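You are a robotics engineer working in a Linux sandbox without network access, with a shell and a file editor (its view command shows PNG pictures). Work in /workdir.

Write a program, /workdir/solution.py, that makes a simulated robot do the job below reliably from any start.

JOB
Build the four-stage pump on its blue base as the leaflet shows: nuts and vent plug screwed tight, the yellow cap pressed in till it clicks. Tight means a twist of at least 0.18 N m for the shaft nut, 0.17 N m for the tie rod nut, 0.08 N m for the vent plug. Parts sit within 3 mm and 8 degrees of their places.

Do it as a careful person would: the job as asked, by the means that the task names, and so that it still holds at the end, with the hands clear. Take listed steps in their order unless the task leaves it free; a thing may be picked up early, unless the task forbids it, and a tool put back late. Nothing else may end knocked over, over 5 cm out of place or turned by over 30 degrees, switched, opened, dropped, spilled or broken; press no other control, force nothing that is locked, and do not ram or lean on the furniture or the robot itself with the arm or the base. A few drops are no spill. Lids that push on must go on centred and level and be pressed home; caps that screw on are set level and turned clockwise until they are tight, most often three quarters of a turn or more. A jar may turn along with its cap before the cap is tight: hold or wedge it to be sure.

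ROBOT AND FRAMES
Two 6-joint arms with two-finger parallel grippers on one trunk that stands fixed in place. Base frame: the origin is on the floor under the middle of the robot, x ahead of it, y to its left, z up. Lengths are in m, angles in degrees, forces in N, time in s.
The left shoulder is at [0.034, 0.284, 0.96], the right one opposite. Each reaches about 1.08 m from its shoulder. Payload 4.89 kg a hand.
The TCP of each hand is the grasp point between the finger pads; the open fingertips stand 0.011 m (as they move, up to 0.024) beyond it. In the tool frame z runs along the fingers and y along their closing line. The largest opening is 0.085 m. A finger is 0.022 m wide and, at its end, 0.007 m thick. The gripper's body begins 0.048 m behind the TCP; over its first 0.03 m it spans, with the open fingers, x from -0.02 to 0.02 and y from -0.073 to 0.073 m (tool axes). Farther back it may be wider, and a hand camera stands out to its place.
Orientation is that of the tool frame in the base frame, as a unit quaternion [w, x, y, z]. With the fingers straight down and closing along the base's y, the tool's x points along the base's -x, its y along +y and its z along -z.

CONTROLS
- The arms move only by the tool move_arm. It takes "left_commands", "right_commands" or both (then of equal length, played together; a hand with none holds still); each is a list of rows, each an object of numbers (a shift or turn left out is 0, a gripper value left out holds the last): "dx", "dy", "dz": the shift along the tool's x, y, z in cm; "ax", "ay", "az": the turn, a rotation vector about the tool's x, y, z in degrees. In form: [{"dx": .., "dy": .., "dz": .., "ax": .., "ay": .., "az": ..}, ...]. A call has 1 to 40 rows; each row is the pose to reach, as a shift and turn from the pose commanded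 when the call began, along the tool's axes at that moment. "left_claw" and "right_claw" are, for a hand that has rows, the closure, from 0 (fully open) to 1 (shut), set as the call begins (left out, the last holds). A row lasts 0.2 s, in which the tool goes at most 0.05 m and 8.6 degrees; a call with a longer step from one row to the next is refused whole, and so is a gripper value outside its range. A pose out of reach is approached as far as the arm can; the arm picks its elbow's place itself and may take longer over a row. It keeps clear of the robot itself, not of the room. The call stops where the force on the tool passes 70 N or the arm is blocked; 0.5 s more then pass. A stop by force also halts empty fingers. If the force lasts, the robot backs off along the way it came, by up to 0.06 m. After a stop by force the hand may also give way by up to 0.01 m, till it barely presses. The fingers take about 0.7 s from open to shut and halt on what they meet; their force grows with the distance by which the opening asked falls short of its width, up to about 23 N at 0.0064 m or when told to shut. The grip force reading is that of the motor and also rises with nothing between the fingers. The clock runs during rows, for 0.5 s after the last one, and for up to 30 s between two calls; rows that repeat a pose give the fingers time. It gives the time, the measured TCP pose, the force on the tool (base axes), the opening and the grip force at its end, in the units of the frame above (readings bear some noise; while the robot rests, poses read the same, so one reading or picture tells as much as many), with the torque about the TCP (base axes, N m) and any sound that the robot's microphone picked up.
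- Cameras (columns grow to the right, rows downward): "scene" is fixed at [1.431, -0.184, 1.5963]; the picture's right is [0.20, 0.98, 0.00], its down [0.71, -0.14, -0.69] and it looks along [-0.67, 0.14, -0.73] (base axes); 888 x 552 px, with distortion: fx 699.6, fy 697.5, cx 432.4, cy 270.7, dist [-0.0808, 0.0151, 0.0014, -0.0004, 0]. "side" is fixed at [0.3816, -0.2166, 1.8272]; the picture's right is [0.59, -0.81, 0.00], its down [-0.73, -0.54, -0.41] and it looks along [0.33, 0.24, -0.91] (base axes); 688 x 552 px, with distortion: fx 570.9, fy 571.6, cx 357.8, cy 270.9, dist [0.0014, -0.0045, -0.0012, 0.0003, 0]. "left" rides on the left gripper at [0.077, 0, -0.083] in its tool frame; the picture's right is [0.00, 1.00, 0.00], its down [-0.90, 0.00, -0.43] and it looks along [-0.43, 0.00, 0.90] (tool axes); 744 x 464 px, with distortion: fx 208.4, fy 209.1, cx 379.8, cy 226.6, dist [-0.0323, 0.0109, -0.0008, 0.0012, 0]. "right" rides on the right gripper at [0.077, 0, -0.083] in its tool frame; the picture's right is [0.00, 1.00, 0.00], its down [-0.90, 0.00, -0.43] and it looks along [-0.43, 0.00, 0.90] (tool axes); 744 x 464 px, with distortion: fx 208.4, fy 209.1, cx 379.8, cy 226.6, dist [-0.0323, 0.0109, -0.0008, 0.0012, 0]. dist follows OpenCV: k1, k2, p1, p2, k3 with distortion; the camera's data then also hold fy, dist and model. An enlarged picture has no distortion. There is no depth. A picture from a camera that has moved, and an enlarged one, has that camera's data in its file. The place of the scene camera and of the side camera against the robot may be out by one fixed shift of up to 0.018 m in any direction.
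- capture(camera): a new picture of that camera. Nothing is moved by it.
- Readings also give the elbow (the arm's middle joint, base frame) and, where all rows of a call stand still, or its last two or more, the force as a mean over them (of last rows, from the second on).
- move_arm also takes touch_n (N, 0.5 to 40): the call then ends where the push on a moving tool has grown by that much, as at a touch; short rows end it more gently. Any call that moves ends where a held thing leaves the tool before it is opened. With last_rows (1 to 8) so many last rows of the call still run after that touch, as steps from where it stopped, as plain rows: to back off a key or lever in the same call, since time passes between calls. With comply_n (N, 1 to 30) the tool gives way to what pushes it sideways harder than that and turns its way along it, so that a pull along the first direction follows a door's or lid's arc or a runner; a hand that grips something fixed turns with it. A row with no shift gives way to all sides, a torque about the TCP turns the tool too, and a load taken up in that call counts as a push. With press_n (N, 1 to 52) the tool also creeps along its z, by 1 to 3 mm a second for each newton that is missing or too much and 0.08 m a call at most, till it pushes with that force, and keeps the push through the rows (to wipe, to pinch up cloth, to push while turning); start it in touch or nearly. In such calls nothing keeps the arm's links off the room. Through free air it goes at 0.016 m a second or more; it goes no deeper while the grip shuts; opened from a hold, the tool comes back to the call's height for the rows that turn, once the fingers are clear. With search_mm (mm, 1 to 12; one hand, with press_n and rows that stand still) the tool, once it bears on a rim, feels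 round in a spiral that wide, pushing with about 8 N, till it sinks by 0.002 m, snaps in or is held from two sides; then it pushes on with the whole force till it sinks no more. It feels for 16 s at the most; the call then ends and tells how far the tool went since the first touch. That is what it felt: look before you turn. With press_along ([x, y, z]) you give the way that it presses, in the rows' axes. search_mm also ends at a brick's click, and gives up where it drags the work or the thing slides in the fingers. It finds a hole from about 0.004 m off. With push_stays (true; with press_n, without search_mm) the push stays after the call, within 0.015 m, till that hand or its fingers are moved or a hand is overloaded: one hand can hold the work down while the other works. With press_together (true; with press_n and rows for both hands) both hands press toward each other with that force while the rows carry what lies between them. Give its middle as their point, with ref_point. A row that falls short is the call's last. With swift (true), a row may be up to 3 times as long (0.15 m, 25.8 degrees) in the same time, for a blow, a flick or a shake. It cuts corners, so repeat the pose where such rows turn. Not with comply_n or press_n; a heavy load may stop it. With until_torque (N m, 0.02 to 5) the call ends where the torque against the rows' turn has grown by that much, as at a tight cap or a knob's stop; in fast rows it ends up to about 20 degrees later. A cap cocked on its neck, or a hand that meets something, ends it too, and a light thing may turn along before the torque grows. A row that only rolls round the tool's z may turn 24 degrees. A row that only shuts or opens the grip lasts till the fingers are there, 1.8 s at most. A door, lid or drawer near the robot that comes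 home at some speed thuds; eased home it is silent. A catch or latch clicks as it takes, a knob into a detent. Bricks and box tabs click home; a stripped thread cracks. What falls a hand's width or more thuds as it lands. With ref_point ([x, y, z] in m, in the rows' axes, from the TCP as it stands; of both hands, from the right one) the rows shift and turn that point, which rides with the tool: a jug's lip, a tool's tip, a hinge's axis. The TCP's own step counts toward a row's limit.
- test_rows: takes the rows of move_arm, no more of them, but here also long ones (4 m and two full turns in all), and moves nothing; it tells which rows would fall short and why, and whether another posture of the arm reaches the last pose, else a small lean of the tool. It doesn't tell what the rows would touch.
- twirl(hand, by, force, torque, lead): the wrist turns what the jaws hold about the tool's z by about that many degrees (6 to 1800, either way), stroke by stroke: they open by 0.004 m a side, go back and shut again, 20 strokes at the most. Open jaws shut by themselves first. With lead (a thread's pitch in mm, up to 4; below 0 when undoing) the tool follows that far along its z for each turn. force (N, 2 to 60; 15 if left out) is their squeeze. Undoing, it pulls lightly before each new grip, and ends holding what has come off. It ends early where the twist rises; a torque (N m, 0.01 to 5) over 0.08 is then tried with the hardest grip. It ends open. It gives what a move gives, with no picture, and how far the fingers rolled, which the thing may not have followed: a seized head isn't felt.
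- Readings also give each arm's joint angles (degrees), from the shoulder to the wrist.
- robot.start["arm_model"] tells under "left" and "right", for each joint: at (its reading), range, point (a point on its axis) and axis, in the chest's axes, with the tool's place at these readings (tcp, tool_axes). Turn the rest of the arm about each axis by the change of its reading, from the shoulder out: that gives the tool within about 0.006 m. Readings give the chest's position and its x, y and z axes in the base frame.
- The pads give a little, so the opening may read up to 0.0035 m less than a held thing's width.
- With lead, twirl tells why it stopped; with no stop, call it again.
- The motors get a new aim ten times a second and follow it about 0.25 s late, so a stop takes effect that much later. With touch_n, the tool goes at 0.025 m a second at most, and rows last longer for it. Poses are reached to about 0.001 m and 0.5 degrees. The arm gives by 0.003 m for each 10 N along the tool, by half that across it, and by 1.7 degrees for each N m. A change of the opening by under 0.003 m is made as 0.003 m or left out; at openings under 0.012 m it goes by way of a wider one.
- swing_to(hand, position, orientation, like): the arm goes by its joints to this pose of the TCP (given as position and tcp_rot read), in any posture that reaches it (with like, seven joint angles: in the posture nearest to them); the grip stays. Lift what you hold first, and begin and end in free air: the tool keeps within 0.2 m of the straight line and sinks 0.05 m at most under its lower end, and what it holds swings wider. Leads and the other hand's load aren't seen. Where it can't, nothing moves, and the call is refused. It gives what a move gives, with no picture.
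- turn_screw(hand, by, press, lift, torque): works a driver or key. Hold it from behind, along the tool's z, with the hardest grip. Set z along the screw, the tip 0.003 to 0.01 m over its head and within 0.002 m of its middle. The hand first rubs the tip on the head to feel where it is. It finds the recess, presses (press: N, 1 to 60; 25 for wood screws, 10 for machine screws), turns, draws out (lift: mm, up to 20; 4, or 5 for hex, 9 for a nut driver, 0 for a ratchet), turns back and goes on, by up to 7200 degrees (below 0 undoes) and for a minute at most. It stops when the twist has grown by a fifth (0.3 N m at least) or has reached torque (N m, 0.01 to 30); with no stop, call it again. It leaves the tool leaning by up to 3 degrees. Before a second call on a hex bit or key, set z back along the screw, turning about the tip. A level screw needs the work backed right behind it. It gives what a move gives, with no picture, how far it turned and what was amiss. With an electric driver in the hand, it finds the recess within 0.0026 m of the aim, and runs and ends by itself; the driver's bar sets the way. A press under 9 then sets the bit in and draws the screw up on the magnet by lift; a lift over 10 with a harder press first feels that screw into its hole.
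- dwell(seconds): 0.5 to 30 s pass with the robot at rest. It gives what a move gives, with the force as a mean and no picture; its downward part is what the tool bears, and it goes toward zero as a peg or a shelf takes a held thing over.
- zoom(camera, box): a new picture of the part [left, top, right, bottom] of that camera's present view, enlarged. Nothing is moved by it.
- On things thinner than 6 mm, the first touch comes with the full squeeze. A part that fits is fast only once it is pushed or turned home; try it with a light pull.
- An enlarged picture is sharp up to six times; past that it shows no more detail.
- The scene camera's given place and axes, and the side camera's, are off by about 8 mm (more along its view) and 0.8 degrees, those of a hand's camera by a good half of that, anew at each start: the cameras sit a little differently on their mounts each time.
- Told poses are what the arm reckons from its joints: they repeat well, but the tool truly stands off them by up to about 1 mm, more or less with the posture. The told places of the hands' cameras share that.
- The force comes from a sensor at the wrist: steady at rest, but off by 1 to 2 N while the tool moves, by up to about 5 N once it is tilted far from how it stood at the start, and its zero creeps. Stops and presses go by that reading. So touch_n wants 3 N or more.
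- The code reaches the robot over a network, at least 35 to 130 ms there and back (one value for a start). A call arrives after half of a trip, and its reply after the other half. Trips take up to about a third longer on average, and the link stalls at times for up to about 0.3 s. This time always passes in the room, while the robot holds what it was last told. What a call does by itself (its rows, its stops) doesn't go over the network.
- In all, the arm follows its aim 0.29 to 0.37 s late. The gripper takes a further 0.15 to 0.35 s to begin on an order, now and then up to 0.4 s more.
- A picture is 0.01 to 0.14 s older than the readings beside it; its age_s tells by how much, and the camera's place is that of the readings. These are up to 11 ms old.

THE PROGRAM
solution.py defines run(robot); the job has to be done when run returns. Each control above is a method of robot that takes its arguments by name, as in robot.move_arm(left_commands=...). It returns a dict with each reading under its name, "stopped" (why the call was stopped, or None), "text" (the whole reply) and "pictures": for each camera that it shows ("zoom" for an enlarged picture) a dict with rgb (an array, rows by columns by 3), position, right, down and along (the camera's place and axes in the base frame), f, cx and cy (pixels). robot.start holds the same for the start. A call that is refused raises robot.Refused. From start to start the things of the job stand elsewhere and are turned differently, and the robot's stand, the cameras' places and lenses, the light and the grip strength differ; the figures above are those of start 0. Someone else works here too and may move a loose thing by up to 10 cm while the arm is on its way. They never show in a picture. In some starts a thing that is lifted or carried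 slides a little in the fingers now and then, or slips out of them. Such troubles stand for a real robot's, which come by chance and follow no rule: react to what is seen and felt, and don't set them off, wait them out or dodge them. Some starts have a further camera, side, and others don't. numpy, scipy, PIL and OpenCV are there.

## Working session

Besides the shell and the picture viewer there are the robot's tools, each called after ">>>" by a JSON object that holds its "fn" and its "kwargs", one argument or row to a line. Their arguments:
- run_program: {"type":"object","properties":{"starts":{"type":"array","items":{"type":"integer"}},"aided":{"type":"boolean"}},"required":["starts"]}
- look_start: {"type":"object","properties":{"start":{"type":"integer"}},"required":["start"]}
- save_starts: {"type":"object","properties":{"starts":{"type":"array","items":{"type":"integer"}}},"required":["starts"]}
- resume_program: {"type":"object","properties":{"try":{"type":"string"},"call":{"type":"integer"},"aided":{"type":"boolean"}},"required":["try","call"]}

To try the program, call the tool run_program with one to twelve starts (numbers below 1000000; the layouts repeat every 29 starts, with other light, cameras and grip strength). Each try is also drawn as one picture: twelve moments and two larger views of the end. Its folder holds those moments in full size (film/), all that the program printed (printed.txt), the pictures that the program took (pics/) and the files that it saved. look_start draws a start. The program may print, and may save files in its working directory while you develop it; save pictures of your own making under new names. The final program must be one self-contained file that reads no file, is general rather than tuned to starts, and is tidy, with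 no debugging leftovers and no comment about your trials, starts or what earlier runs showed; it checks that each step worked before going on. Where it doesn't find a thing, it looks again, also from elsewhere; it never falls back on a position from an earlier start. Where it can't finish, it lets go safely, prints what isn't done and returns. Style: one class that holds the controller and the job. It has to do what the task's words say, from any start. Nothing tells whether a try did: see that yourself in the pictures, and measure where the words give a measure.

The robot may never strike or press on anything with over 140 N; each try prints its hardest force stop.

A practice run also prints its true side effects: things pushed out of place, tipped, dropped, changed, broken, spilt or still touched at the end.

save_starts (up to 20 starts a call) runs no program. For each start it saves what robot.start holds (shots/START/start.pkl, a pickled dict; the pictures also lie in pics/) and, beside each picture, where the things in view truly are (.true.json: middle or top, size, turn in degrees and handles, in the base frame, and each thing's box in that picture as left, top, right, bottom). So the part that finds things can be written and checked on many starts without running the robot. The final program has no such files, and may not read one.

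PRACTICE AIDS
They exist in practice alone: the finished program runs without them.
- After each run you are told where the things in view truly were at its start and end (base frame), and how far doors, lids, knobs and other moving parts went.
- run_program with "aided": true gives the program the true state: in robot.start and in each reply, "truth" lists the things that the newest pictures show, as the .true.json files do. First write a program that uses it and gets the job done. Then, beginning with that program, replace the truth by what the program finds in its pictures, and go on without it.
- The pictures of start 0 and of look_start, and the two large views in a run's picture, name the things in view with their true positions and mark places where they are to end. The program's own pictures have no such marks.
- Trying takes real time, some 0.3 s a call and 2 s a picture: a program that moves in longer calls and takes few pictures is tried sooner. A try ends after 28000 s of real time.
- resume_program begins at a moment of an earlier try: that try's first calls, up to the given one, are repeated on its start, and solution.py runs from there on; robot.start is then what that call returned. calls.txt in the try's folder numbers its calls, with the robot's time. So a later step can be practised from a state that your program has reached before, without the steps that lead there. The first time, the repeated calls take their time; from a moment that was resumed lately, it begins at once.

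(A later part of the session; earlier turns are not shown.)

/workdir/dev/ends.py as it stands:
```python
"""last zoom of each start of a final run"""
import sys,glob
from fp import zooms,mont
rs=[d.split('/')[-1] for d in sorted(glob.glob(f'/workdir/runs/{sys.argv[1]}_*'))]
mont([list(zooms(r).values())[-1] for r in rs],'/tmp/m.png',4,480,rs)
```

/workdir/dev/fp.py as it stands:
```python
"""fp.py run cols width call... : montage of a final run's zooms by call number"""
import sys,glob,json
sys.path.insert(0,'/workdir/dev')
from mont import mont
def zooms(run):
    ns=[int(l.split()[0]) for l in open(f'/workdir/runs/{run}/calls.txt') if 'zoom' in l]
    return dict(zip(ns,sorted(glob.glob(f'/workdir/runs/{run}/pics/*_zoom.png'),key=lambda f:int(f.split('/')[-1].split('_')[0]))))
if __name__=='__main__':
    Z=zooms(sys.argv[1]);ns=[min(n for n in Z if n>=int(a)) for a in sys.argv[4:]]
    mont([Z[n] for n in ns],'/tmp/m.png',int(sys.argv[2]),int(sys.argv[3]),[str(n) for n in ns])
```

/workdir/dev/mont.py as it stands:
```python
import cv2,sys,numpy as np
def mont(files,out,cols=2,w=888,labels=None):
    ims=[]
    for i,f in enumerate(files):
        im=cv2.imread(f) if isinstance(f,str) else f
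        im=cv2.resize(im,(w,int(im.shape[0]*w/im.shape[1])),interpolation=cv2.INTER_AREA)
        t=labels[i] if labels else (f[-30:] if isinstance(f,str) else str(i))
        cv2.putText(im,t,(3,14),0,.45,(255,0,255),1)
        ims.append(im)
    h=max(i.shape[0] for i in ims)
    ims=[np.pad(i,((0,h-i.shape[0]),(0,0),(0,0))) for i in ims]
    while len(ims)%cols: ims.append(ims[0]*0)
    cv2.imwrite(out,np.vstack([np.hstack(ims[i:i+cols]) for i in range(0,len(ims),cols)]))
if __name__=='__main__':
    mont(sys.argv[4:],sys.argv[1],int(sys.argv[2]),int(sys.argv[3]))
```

View /tmp/m.png

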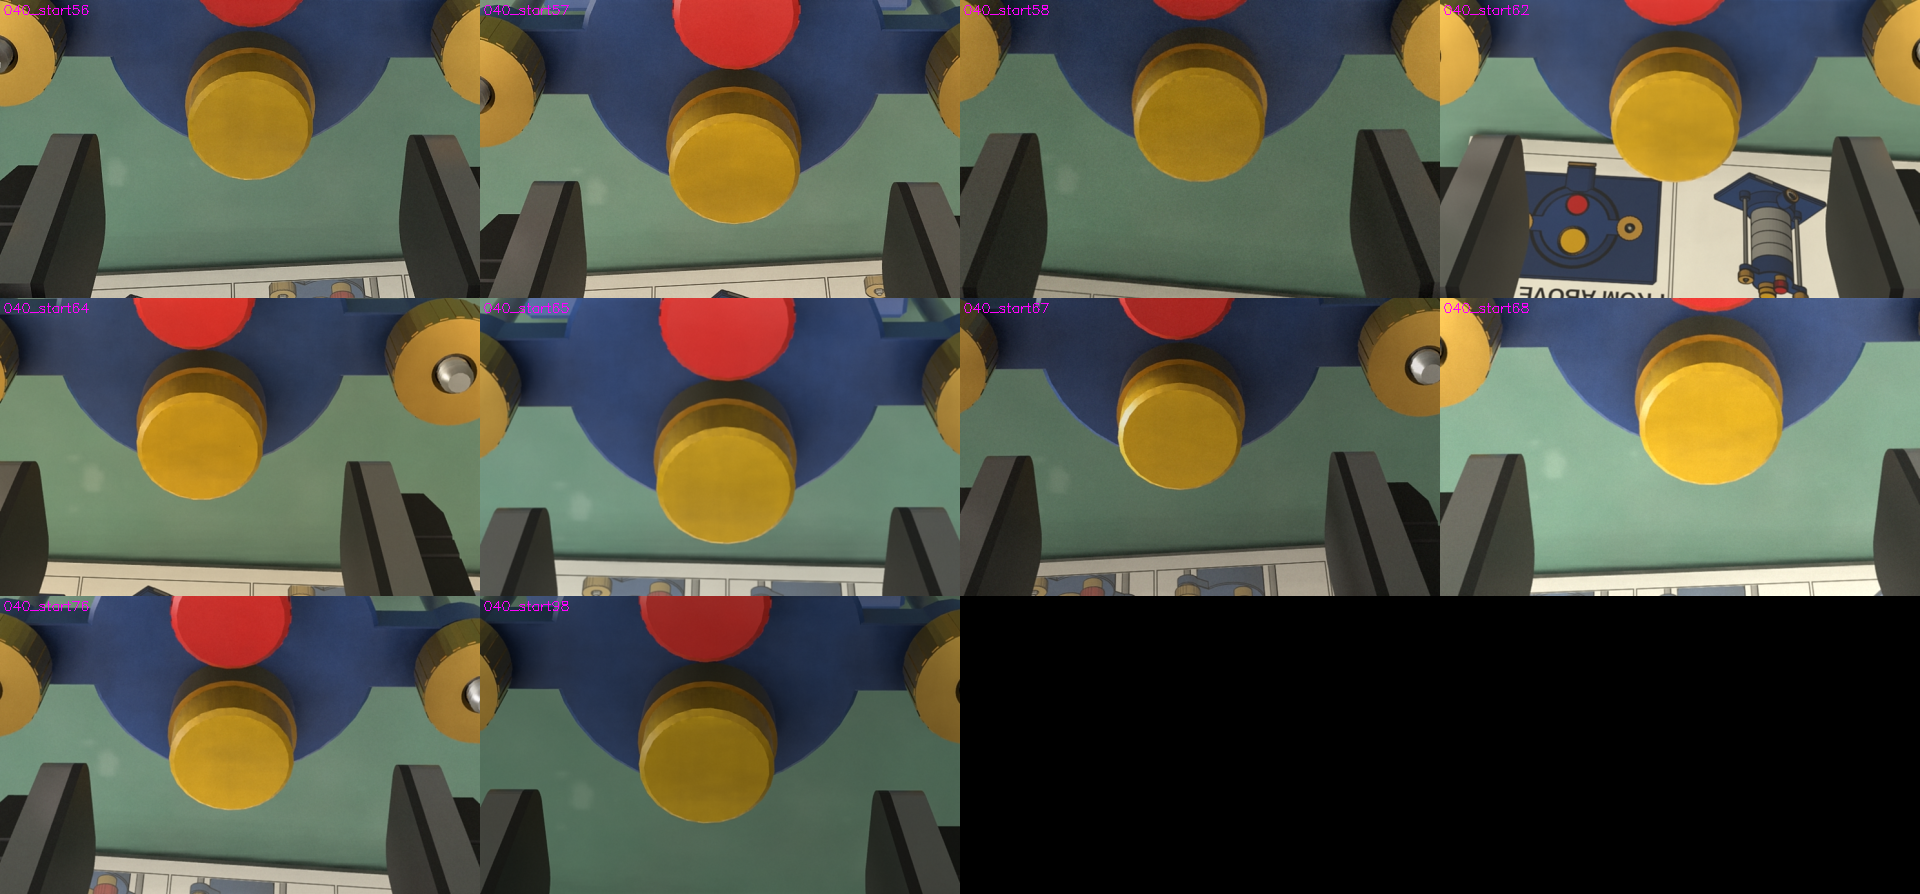

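>>> {"fn": "run_program", "kwargs": {
  "starts": [70,72,74,77,88,89,90,92,95]
}}

```text
start 70: the program ran to its end; ended at 1344 s after 597 calls; force stops 0; side effects: none; picture: runs/041_start70/film.png
truly, at the start (base frame, m): stage impeller middle [0.885, 0.177, 0.745], turned 178.0 degrees; stage sleeve middle [0.938, 0.083, 0.745], turned 148.0 degrees; stage chamber middle [0.67, 0.186, 0.752], turned -34.0 degrees; stage impeller middle [0.863, 0.341, 0.745], turned -124.0 degrees; stage sleeve middle [0.75, 0.031, 0.745], turned -63.0 degrees; stage chamber middle [0.834, -0.107, 0.752], turned 154.0 degrees; stage impeller middle [0.747, 0.391, 0.745], turned 3.0 degrees; stage sleeve middle [0.957, 0.034, 0.745], turned 108.0 degrees; stage chamber middle [0.757, -0.22, 0.752], turned 81.0 degrees; stage impeller middle [0.853, 0.25, 0.745], turned -107.0 degrees; stage sleeve middle [0.741, 0.078, 0.745], turned 102.0 degrees; stage chamber middle [0.656, -0.057, 0.752], turned 95.0 degrees; discharge head middle [1.014, -0.233, 0.76], turned -13.0 degrees; shaft nut middle [0.682, 0.098, 0.747], turned -165.0 degrees; tie rod nut middle [0.745, 0.258, 0.747], turned -178.0 degrees; tie rod nut middle [0.882, -0.184, 0.747], turned 149.0 degrees
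truly, at the end (base frame, m): stage impeller middle [0.835, 0.05, 0.853], turned 126.0 degrees; stage sleeve middle [0.835, 0.05, 0.842], turned -123.0 degrees; stage chamber middle [0.835, 0.05, 0.79], turned -73.0 degrees; stage impeller middle [0.835, 0.05, 0.809], turned -163.0 degrees; stage sleeve middle [0.835, 0.05, 0.798], turned -100.0 degrees; stage chamber middle [0.835, 0.05, 0.856], turned 105.0 degrees; stage impeller middle [0.835, 0.05, 0.831], turned 55.0 degrees; stage sleeve middle [0.835, 0.05, 0.864], turned -106.0 degrees; stage chamber middle [0.835, 0.05, 0.834], turned 131.0 degrees; stage impeller middle [0.835, 0.05, 0.787], turned -145.0 degrees; stage sleeve middle [0.835, 0.05, 0.82], turned 141.0 degrees; stage chamber middle [0.835, 0.05, 0.812], turned 55.0 degrees; discharge head middle [0.835, 0.05, 0.886], turned -90.0 degrees; shaft nut middle [0.835, 0.05, 0.877], turned 128.0 degrees; tie rod nut middle [0.835, 0.097, 0.903], turned -146.0 degrees; tie rod nut middle [0.835, 0.003, 0.903], turned 82.0 degrees
sleeve: it slipped out of the fingers
chamber: it is no longer where it was
discharge head: it slipped out of the fingers
discharge head: it slipped out of the fingers
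vent plug: it slipped out of the fingers

start 72: the program ran to its end; ended at 1179 s after 570 calls; force stops 0; side effects: none; picture: runs/041_start72/film.png
truly, at the start (base frame, m): stage impeller middle [0.855, 0.614, 0.745], turned -120.0 degrees; stage sleeve middle [0.842, 0.301, 0.745], turned 115.0 degrees; stage chamber middle [0.717, -0.015, 0.752], turned -24.0 degrees; stage impeller middle [0.786, 0.275, 0.745], turned -91.0 degrees; stage sleeve middle [0.946, 0.529, 0.745], turned -105.0 degrees; stage chamber middle [0.713, -0.119, 0.752], turned 24.0 degrees; stage impeller middle [0.814, 0.356, 0.745], turned -85.0 degrees; stage sleeve middle [0.715, 0.447, 0.745], turned -9.0 degrees; stage chamber middle [0.896, -0.307, 0.752], turned 163.0 degrees; stage impeller middle [0.626, 0.302, 0.745], turned 11.0 degrees; stage sleeve middle [0.652, 0.563, 0.745], turned -57.0 degrees; stage chamber middle [0.821, -0.075, 0.752], turned 122.0 degrees; discharge head middle [0.718, -0.297, 0.76], turned 71.0 degrees; shaft nut middle [0.885, 0.381, 0.747], turned 9.0 degrees; tie rod nut middle [0.644, -0.122, 0.747], turned 66.0 degrees; tie rod nut middle [0.895, 0.297, 0.747], turned -110.0 degrees
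truly, at the end (base frame, m): stage impeller middle [0.835, 0.15, 0.787], turned -86.0 degrees; stage sleeve middle [0.835, 0.15, 0.82], turned 74.0 degrees; stage chamber middle [0.835, 0.15, 0.812], turned -67.0 degrees; stage impeller middle [0.835, 0.15, 0.809], turned -141.0 degrees; stage sleeve middle [0.835, 0.15, 0.842], turned -156.0 degrees; stage chamber middle [0.835, 0.15, 0.79], turned -17.0 degrees; stage impeller middle [0.835, 0.15, 0.831], turned -137.0 degrees; stage sleeve middle [0.835, 0.15, 0.798], turned 31.0 degrees; stage chamber middle [0.836, 0.15, 0.856], turned -124.0 degrees; stage impeller middle [0.835, 0.15, 0.853], turned 60.0 degrees; stage sleeve middle [0.835, 0.15, 0.864], turned -8.0 degrees; stage chamber middle [0.835, 0.15, 0.834], turned 172.0 degrees; discharge head middle [0.835, 0.15, 0.886], turned -90.0 degrees; shaft nut middle [0.835, 0.15, 0.877], turned 21.0 degrees; tie rod nut middle [0.835, 0.197, 0.903], turned 80.0 degrees; tie rod nut middle [0.835, 0.103, 0.903], turned -166.0 degrees
impeller: it slipped out of the fingers
chamber: it is no longer where it was
cap: it slipped out of the fingers

start 74: the program ran to its end; ended at 1184 s after 510 calls; force stops 0; side effects: none; picture: runs/041_start74/film.png
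truly, at the start (base frame, m): stage impeller middle [0.723, 0.152, 0.745], turned 176.0 degrees; stage sleeve middle [0.669, 0.244, 0.745], turned -11.0 degrees; stage chamber middle [1.019, -0.237, 0.752], turned 139.0 degrees; stage impeller middle [0.862, 0.351, 0.745], turned -96.0 degrees; stage sleeve middle [0.896, 0.171, 0.745], turned -120.0 degrees; stage chamber middle [0.699, -0.201, 0.752], turned -166.0 degrees; stage impeller middle [0.683, -0.096, 0.745], turned 140.0 degrees; stage sleeve middle [0.694, 0.088, 0.745], turned 42.0 degrees; stage chamber middle [0.871, -0.107, 0.752], turned -92.0 degrees; stage impeller middle [0.702, 0.36, 0.745], turned 101.0 degrees; stage sleeve middle [0.93, 0.468, 0.745], turned -10.0 degrees; stage chamber middle [0.792, -0.166, 0.752], turned -84.0 degrees; discharge head middle [0.792, -0.423, 0.76], turned 167.0 degrees; shaft nut middle [0.81, 0.234, 0.747], turned -155.0 degrees; tie rod nut middle [0.785, 0.166, 0.747], turned -94.0 degrees; tie rod nut middle [0.918, 0.216, 0.747], turned 144.0 degrees
truly, at the end (base frame, m): stage impeller middle [0.835, 0.05, 0.809], turned 133.0 degrees; stage sleeve middle [0.835, 0.05, 0.842], turned 34.0 degrees; stage chamber middle [0.835, 0.05, 0.856], turned -141.0 degrees; stage impeller middle [0.835, 0.05, 0.831], turned -150.0 degrees; stage sleeve middle [0.835, 0.05, 0.798], turned -165.0 degrees; stage chamber middle [0.835, 0.05, 0.79], turned 156.0 degrees; stage impeller middle [0.835, 0.05, 0.787], turned 101.0 degrees; stage sleeve middle [0.835, 0.05, 0.82], turned -2.0 degrees; stage chamber middle [0.835, 0.05, 0.834], turned -42.0 degrees; stage impeller middle [0.835, 0.05, 0.853], turned 46.0 degrees; stage sleeve middle [0.835,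 0.05, 0.864], turned -67.0 degrees; stage chamber middle [0.834, 0.05, 0.812], turned -46.0 degrees; discharge head middle [0.836, 0.05, 0.886], turned -90.0 degrees; shaft nut middle [0.835, 0.05, 0.877], turned 126.0 degrees; tie rod nut middle [0.835, 0.003, 0.903], turned -151.0 degrees; tie rod nut middle [0.835, 0.097, 0.903], turned 164.0 degrees
cap: it lies badly in the fingers

start 77: the program ran to its end; ended at 1150 s after 506 calls; force stops 0; side effects: none; picture: runs/041_start77/film.png
truly, at the start (base frame, m): stage impeller middle [0.783, 0.112, 0.745], turned 80.0 degrees; stage sleeve middle [0.739, 0.249, 0.745], turned 32.0 degrees; stage chamber middle [0.822, -0.521, 0.752], turned -153.0 degrees; stage impeller middle [0.694, 0.154, 0.745], turned -111.0 degrees; stage sleeve middle [0.981, -0.085, 0.745], turned 55.0 degrees; stage chamber middle [0.654, -0.236, 0.752], turned -81.0 degrees; stage impeller middle [0.703, -0.054, 0.745], turned 35.0 degrees; stage sleeve middle [0.922, 0.114, 0.745], turned 16.0 degrees; stage chamber middle [0.848, -0.229, 0.752], turned 32.0 degrees; stage impeller middle [0.938, 0.33, 0.745], turned 155.0 degrees; stage sleeve middle [0.886, 0.124, 0.745], turned 176.0 degrees; stage chamber middle [0.692, -0.525, 0.752], turned -40.0 degrees; discharge head middle [0.948, -0.416, 0.76], turned 38.0 degrees; shaft nut middle [0.887, 0.051, 0.747], turned -87.0 degrees; tie rod nut middle [0.66, -0.416, 0.747], turned 16.0 degrees; tie rod nut middle [0.74, -0.187, 0.747], turned -113.0 degrees
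truly, at the end (base frame, m): stage impeller middle [0.835, -0.05, 0.831], turned 27.0 degrees; stage sleeve middle [0.835, -0.05, 0.798], turned -15.0 degrees; stage chamber middle [0.835, -0.05, 0.79], turned -112.0 degrees; stage impeller middle [0.835, -0.05, 0.787], turned -70.0 degrees; stage sleeve middle [0.835, -0.05, 0.864], turned 119.0 degrees; stage chamber middle [0.835, -0.05, 0.812], turned -43.0 degrees; stage impeller middle [0.835, -0.05, 0.809], turned -9.0 degrees; stage sleeve middle [0.835, -0.05, 0.842], turned -38.0 degrees; stage chamber middle [0.835, -0.05, 0.856], turned 81.0 degrees; stage impeller middle [0.835, -0.05, 0.853], turned 101.0 degrees; stage sleeve middle [0.835, -0.05, 0.82], turned 123.0 degrees; stage chamber middle [0.836, -0.05, 0.834], turned -90.0 degrees; discharge head middle [0.836, -0.05, 0.886], turned -90.0 degrees; shaft nut middle [0.835, -0.05, 0.877], turned -75.0 degrees; tie rod nut middle [0.835, -0.097, 0.903], turned -51.0 degrees; tie rod nut middle [0.835, -0.003, 0.903], turned -89.0 degrees

start 88: the program ran to its end; ended at 1151 s after 528 calls; force stops 0; side effects: none; picture: runs/041_start88/film.png
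truly, at the start (base frame, m): stage impeller middle [0.772, 0.135, 0.745], turned 12.0 degrees; stage sleeve middle [0.933, 0.223, 0.745], turned 126.0 degrees; stage chamber middle [0.663, -0.278, 0.752], turned -83.0 degrees; stage impeller middle [0.928, 0.293, 0.745], turned -63.0 degrees; stage sleeve middle [0.93, 0.119, 0.745], turned 16.0 degrees; stage chamber middle [0.924, -0.458, 0.752], turned -37.0 degrees; stage impeller middle [0.727, -0.002, 0.745], turned 97.0 degrees; stage sleeve middle [1.047, 0.293, 0.745], turned 91.0 degrees; stage chamber middle [0.782, -0.14, 0.752], turned -33.0 degrees; stage impeller middle [0.657, 0.077, 0.745], turned -60.0 degrees; stage sleeve middle [0.642, 0.263, 0.745], turned 56.0 degrees; stage chamber middle [0.685, -0.175, 0.752], turned -103.0 degrees; discharge head middle [0.93, -0.265, 0.76], turned 1.0 degrees; shaft nut middle [0.974, 0.391, 0.747], turned 98.0 degrees; tie rod nut middle [0.956, 0.077, 0.747], turned -67.0 degrees; tie rod nut middle [0.906, -0.177, 0.747], turned -32.0 degrees
truly, at the end (base frame, m): stage impeller middle [0.835, -0.001, 0.853], turned 148.0 degrees; stage sleeve middle [0.835, -0.001, 0.82], turned 165.0 degrees; stage chamber middle [0.835, 0.0, 0.856], turned -134.0 degrees; stage impeller middle [0.835, 0.0, 0.787], turned -21.0 degrees; stage sleeve middle [0.835, -0.001, 0.842], turned -34.0 degrees; stage chamber middle [0.835, 0.0, 0.834], turned 13.0 degrees; stage impeller middle [0.835, -0.001, 0.831], turned 147.0 degrees; stage sleeve middle [0.835, 0.0, 0.864], turned 1.0 degrees; stage chamber middle [0.835, 0.0, 0.812], turned -71.0 degrees; stage impeller middle [0.835, -0.001, 0.809], turned -16.0 degrees; stage sleeve middle [0.835, 0.0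, 0.798], turned 104.0 degrees; stage chamber middle [0.835, 0.0, 0.79], turned -65.0 degrees; discharge head middle [0.835, -0.001, 0.886], turned -90.0 degrees; shaft nut middle [0.835, 0.0, 0.877], turned 130.0 degrees; tie rod nut middle [0.835, -0.047, 0.903], turned -111.0 degrees; tie rod nut middle [0.835, 0.047, 0.903], turned -23.0 degrees
impeller: it slipped out of the fingers

start 89: the program ran to its end; ended at 1061 s after 521 calls; force stops 0; side effects: none; picture: runs/041_start89/film.png
truly, at the start (base frame, m): stage impeller middle [0.868, 0.432, 0.745], turned -22.0 degrees; stage sleeve middle [0.911, 0.104, 0.745], turned -53.0 degrees; stage chamber middle [0.946, -0.095, 0.752], turned 4.0 degrees; stage impeller middle [0.724, 0.242, 0.745], turned 78.0 degrees; stage sleeve middle [0.672, 0.117, 0.745], turned -127.0 degrees; stage chamber middle [0.721, -0.144, 0.752], turned -174.0 degrees; stage impeller middle [0.724, 0.049, 0.745], turned 160.0 degrees; stage sleeve middle [0.657, 0.348, 0.745], turned 95.0 degrees; stage chamber middle [1.011, -0.306, 0.752], turned 1.0 degrees; stage impeller middle [0.91, 0.229, 0.745], turned -7.0 degrees; stage sleeve middle [0.736, 0.351, 0.745], turned -128.0 degrees; stage chamber middle [0.807, -0.037, 0.752], turned 152.0 degrees; discharge head middle [0.822, -0.166, 0.76], turned 75.0 degrees; shaft nut middle [0.958, 0.316, 0.747], turned -177.0 degrees; tie rod nut middle [0.928, 0.011, 0.747], turned -91.0 degrees; tie rod nut middle [0.8, 0.261, 0.747], turned 12.0 degrees
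truly, at the end (base frame, m): stage impeller middle [0.835, 0.1, 0.787], turned -62.0 degrees; stage sleeve middle [0.835, 0.1, 0.864], turned 25.0 degrees; stage chamber middle [0.835, 0.1, 0.834], turned 64.0 degrees; stage impeller middle [0.835, 0.1, 0.809], turned 40.0 degrees; stage sleeve middle [0.835, 0.1, 0.798], turned -162.0 degrees; stage chamber middle [0.836, 0.099, 0.79], turned -136.0 degrees; stage impeller middle [0.835, 0.1, 0.853], turned -151.0 degrees; stage sleeve middle [0.835, 0.1, 0.82], turned 54.0 degrees; stage chamber middle [0.835, 0.1, 0.856], turned 71.0 degrees; stage impeller middle [0.835, 0.1, 0.831], turned -58.0 degrees; stage sleeve middle [0.835, 0.1, 0.842], turned -79.0 degrees; stage chamber middle [0.836, 0.099, 0.812], turned 114.0 degrees; discharge head middle [0.835, 0.1, 0.886], turned -90.0 degrees; shaft nut middle [0.835, 0.1, 0.877], turned 105.0 degrees; tie rod nut middle [0.835, 0.053, 0.903], turned -147.0 degrees; tie rod nut middle [0.835, 0.147, 0.903], turned 16.0 degrees

start 90: the program ran to its end; ended at 1055 s after 495 calls; force stops 0; side effects: none; picture: runs/041_start90/film.png
truly, at the start (base frame, m): stage impeller middle [0.961, 0.412, 0.745], turned 71.0 degrees; stage sleeve middle [0.854, 0.236, 0.745], turned 92.0 degrees; stage chamber middle [0.762, -0.189, 0.752], turned 165.0 degrees; stage impeller middle [0.775, 0.176, 0.745], turned -26.0 degrees; stage sleeve middle [0.708, 0.033, 0.745], turned 170.0 degrees; stage chamber middle [0.656, -0.231, 0.752], turned 47.0 degrees; stage impeller middle [0.699, 0.132, 0.745], turned 106.0 degrees; stage sleeve middle [0.655, 0.261, 0.745], turned 28.0 degrees; stage chamber middle [0.689, -0.102, 0.752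], turned -5.0 degrees; stage impeller middle [0.964, 0.225, 0.745], turned 177.0 degrees; stage sleeve middle [0.745, 0.241, 0.745], turned -30.0 degrees; stage chamber middle [0.946, -0.016, 0.752], turned -161.0 degrees; discharge head middle [0.922, -0.145, 0.76], turned 24.0 degrees; shaft nut middle [0.781, 0.451, 0.747], turned -124.0 degrees; tie rod nut middle [0.633, 0.105, 0.747], turned 141.0 degrees; tie rod nut middle [0.64, 0.053, 0.747], turned -51.0 degrees
truly, at the end (base frame, m): stage impeller middle [0.835, 0.05, 0.809], turned 112.0 degrees; stage sleeve middle [0.835, 0.049, 0.798], turned 53.0 degrees; stage chamber middle [0.835, 0.05, 0.834], turned 125.0 degrees; stage impeller middle [0.835, 0.05, 0.787], turned 13.0 degrees; stage sleeve middle [0.835, 0.05, 0.864], turned -142.0 degrees; stage chamber middle [0.835, 0.049, 0.812], turned 7.0 degrees; stage impeller middle [0.835, 0.05, 0.831], turned 155.0 degrees; stage sleeve middle [0.835, 0.05, 0.82], turned 67.0 degrees; stage chamber middle [0.835, 0.049, 0.79], turned -46.0 degrees; stage impeller middle [0.834, 0.05, 0.853], turned 125.0 degrees; stage sleeve middle [0.835, 0.05, 0.842], turned -81.0 degrees; stage chamber middle [0.835, 0.05, 0.856], turned -91.0 degrees; discharge head middle [0.835, 0.049, 0.886], turned -90.0 degrees; shaft nut middle [0.835, 0.05, 0.877], turned 157.0 degrees; tie rod nut middle [0.835, 0.097, 0.903], turned 159.0 degrees; tie rod nut middle [0.835, 0.003, 0.903], turned -112.0 degrees

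start 92: the program ran to its end; ended at 1311 s after 605 calls; force stops 0; side effects: none; picture: runs/041_start92/film.png
truly, at the start (base frame, m): stage impeller middle [1.101, 0.366, 0.745], turned 122.0 degrees; stage sleeve middle [0.82, 0.211, 0.745], turned -155.0 degrees; stage chamber middle [0.675, 0.107, 0.752], turned 76.0 degrees; stage impeller middle [0.891, 0.394, 0.745], turned 174.0 degrees; stage sleeve middle [0.942, -0.06, 0.745], turned -133.0 degrees; stage chamber middle [0.695, -0.418, 0.752], turned -17.0 degrees; stage impeller middle [0.806, 0.376, 0.745], turned -71.0 degrees; stage sleeve middle [0.878, 0.291, 0.745], turned 27.0 degrees; stage chamber middle [0.692, -0.134, 0.752], turned -163.0 degrees; stage impeller middle [0.798, 0.306, 0.745], turned 88.0 degrees; stage sleeve middle [0.685, 0.401, 0.745], turned 64.0 degrees; stage chamber middle [0.975, -0.336, 0.752], turned -110.0 degrees; discharge head middle [0.852, -0.167, 0.76], turned 6.0 degrees; shaft nut middle [0.77, 0.228, 0.747], turned -129.0 degrees; tie rod nut middle [0.744, 0.357, 0.747], turned -15.0 degrees; tie rod nut middle [0.776, -0.063, 0.747], turned 167.0 degrees
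truly, at the end (base frame, m): stage impeller middle [0.835, 0.049, 0.853], turned -159.0 degrees; stage sleeve middle [0.835, 0.05, 0.842], turned -106.0 degrees; stage chamber middle [0.835, 0.049, 0.812], turned 93.0 degrees; stage impeller middle [0.835, 0.05, 0.809], turned -148.0 degrees; stage sleeve middle [0.835, 0.05, 0.864], turned -85.0 degrees; stage chamber middle [0.835, 0.049, 0.834], turned -21.0 degrees; stage impeller middle [0.835, 0.05, 0.787], turned -95.0 degrees; stage sleeve middle [0.835, 0.049, 0.82], turned 66.0 degrees; stage chamber middle [0.835, 0.049, 0.79], turned 156.0 degrees; stage impeller middle [0.835, 0.049, 0.831], turned 137.0 degrees; stage sleeve middle [0.835, 0.049, 0.798], turned 100.0 degrees; stage chamber middle [0.835, 0.05, 0.856], turned -60.0 degrees; discharge head middle [0.835, 0.05, 0.886], turned -90.0 degrees; shaft nut middle [0.835, 0.05, 0.877], turned -97.0 degrees; tie rod nut middle [0.835, 0.003, 0.903], turned -111.0 degrees; tie rod nut middle [0.835, 0.097, 0.903], turned -175.0 degrees
chamber: it slipped out of the fingers
chamber: it slipped out of the fingers
impeller: something is in the way
tie rod nut: it slipped out of the fingers

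start 95: the program ran to its end; ended at 1123 s after 526 calls; force stops 0; side effects: none; picture: runs/041_start95/film.png
truly, at the start (base frame, m): stage impeller middle [0.681, 0.16, 0.745], turned -139.0 degrees; stage sleeve middle [0.782, 0.358, 0.745], turned -132.0 degrees; stage chamber middle [0.952, -0.005, 0.752], turned -52.0 degrees; stage impeller middle [0.67, 0.363, 0.745], turned 88.0 degrees; stage sleeve middle [0.796, 0.319, 0.745], turned 42.0 degrees; stage chamber middle [0.746, -0.384, 0.752], turned 176.0 degrees; stage impeller middle [0.811, 0.199, 0.745], turned 160.0 degrees; stage sleeve middle [0.692, 0.065, 0.745], turned 94.0 degrees; stage chamber middle [0.691, -0.03, 0.752], turned -66.0 degrees; stage impeller middle [0.943, 0.407, 0.745], turned -119.0 degrees; stage sleeve middle [0.894, 0.479, 0.745], turned -135.0 degrees; stage chamber middle [0.785, -0.224, 0.752], turned 11.0 degrees; discharge head middle [0.923, -0.365, 0.76], turned 52.0 degrees; shaft nut middle [0.757, 0.266, 0.747], turned 67.0 degrees; tie rod nut middle [0.93, -0.122, 0.747], turned 4.0 degrees; tie rod nut middle [0.92, 0.08, 0.747], turned -110.0 degrees
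truly, at the end (base frame, m): stage impeller middle [0.835, 0.05, 0.831], turned 170.0 degrees; stage sleeve middle [0.835, 0.05, 0.864], turned 177.0 degrees; stage chamber middle [0.835, 0.05, 0.856], turned 8.0 degrees; stage impeller middle [0.835, 0.05, 0.853], turned 137.0 degrees; stage sleeve middle [0.835, 0.05, 0.82], turned -9.0 degrees; stage chamber middle [0.835, 0.05, 0.834], turned -134.0 degrees; stage impeller middle [0.835, 0.05, 0.809], turned -159.0 degrees; stage sleeve middle [0.835, 0.05, 0.798], turned 55.0 degrees; stage chamber middle [0.835, 0.049, 0.79], turned -22.0 degrees; stage impeller middle [0.835, 0.05, 0.787], turned -85.0 degrees; stage sleeve middle [0.835, 0.05, 0.842], turned -86.0 degrees; stage chamber middle [0.835, 0.05, 0.812], turned 60.0 degrees; discharge head middle [0.835, 0.05, 0.886], turned -90.0 degrees; shaft nut middle [0.835, 0.05, 0.877], turned 99.0 degrees; tie rod nut middle [0.835, 0.003, 0.903], turned -54.0 degrees; tie rod nut middle [0.835, 0.097, 0.903], turned 2.0 degrees
chamber: it is no longer where it was
```

```bash
cd /workdir/dev && python3 ends.py 041; cd .. && cmp solution.py runs/041_start95/solution.py && cmp solution.py runs/039_start42/solution.py && echo same; grep -nE "open\(|pickle|truth|TODO" solution.py; tail -4 solution.py; cat runs/0{39,40,41}_*/printed.txt | sed 's/^[^:]*: //' | sort | uniq -c; grep -l slipped runs/0{39,40,41}_*/printed.txt | wc -l; cd dev && python3 - <<'EOF'
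import glob
from mont import mont
ds=sorted(glob.glob('/workdir/runs/041_*'))+['/workdir/runs/040_start98']
mont([sorted(glob.glob(d+'/film/*.png'))[-1] for d in ds],'/tmp/m2.png',4,480,[d.split('/')[-1] for d in ds])
EOF
```

```text
same
477:    def open(self):


def run(robot):
    PumpBuilder(robot).build()
      5 it is no longer where it was
      1 it lies badly in the fingers
     22 it slipped out of the fingers
      1 no hand can bring it to its place
      1 something is in the way
10
```

View /tmp/m.png

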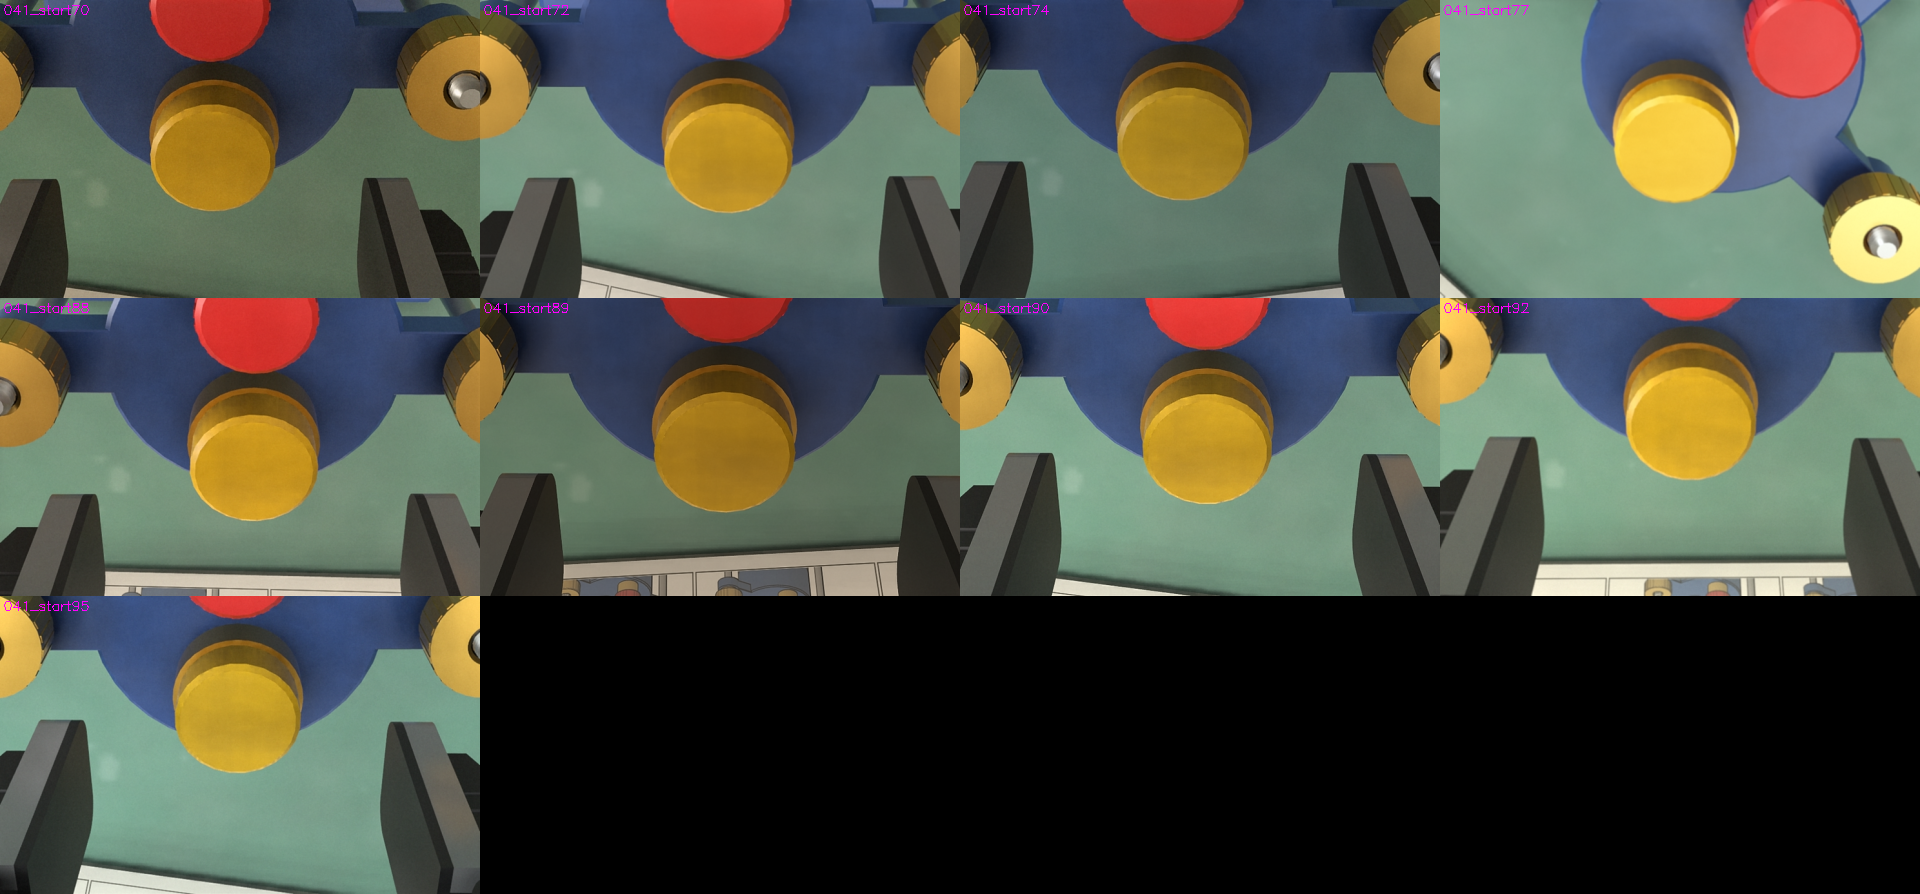

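View /tmp/m2.png

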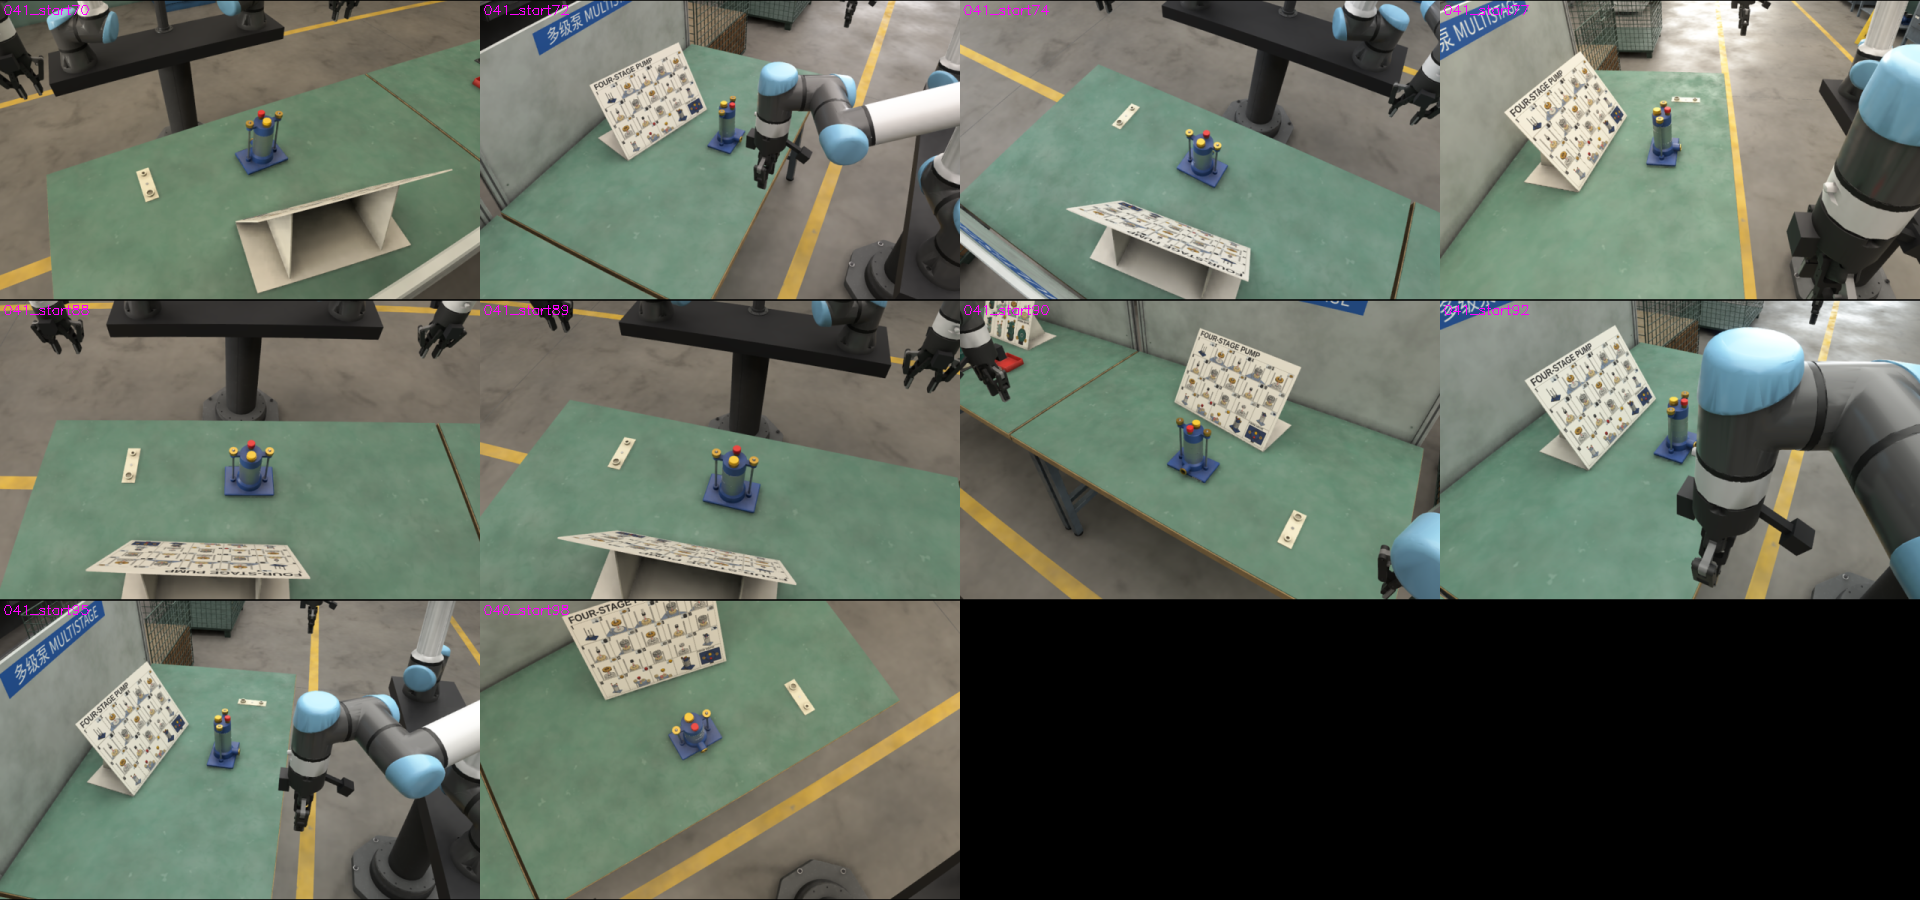

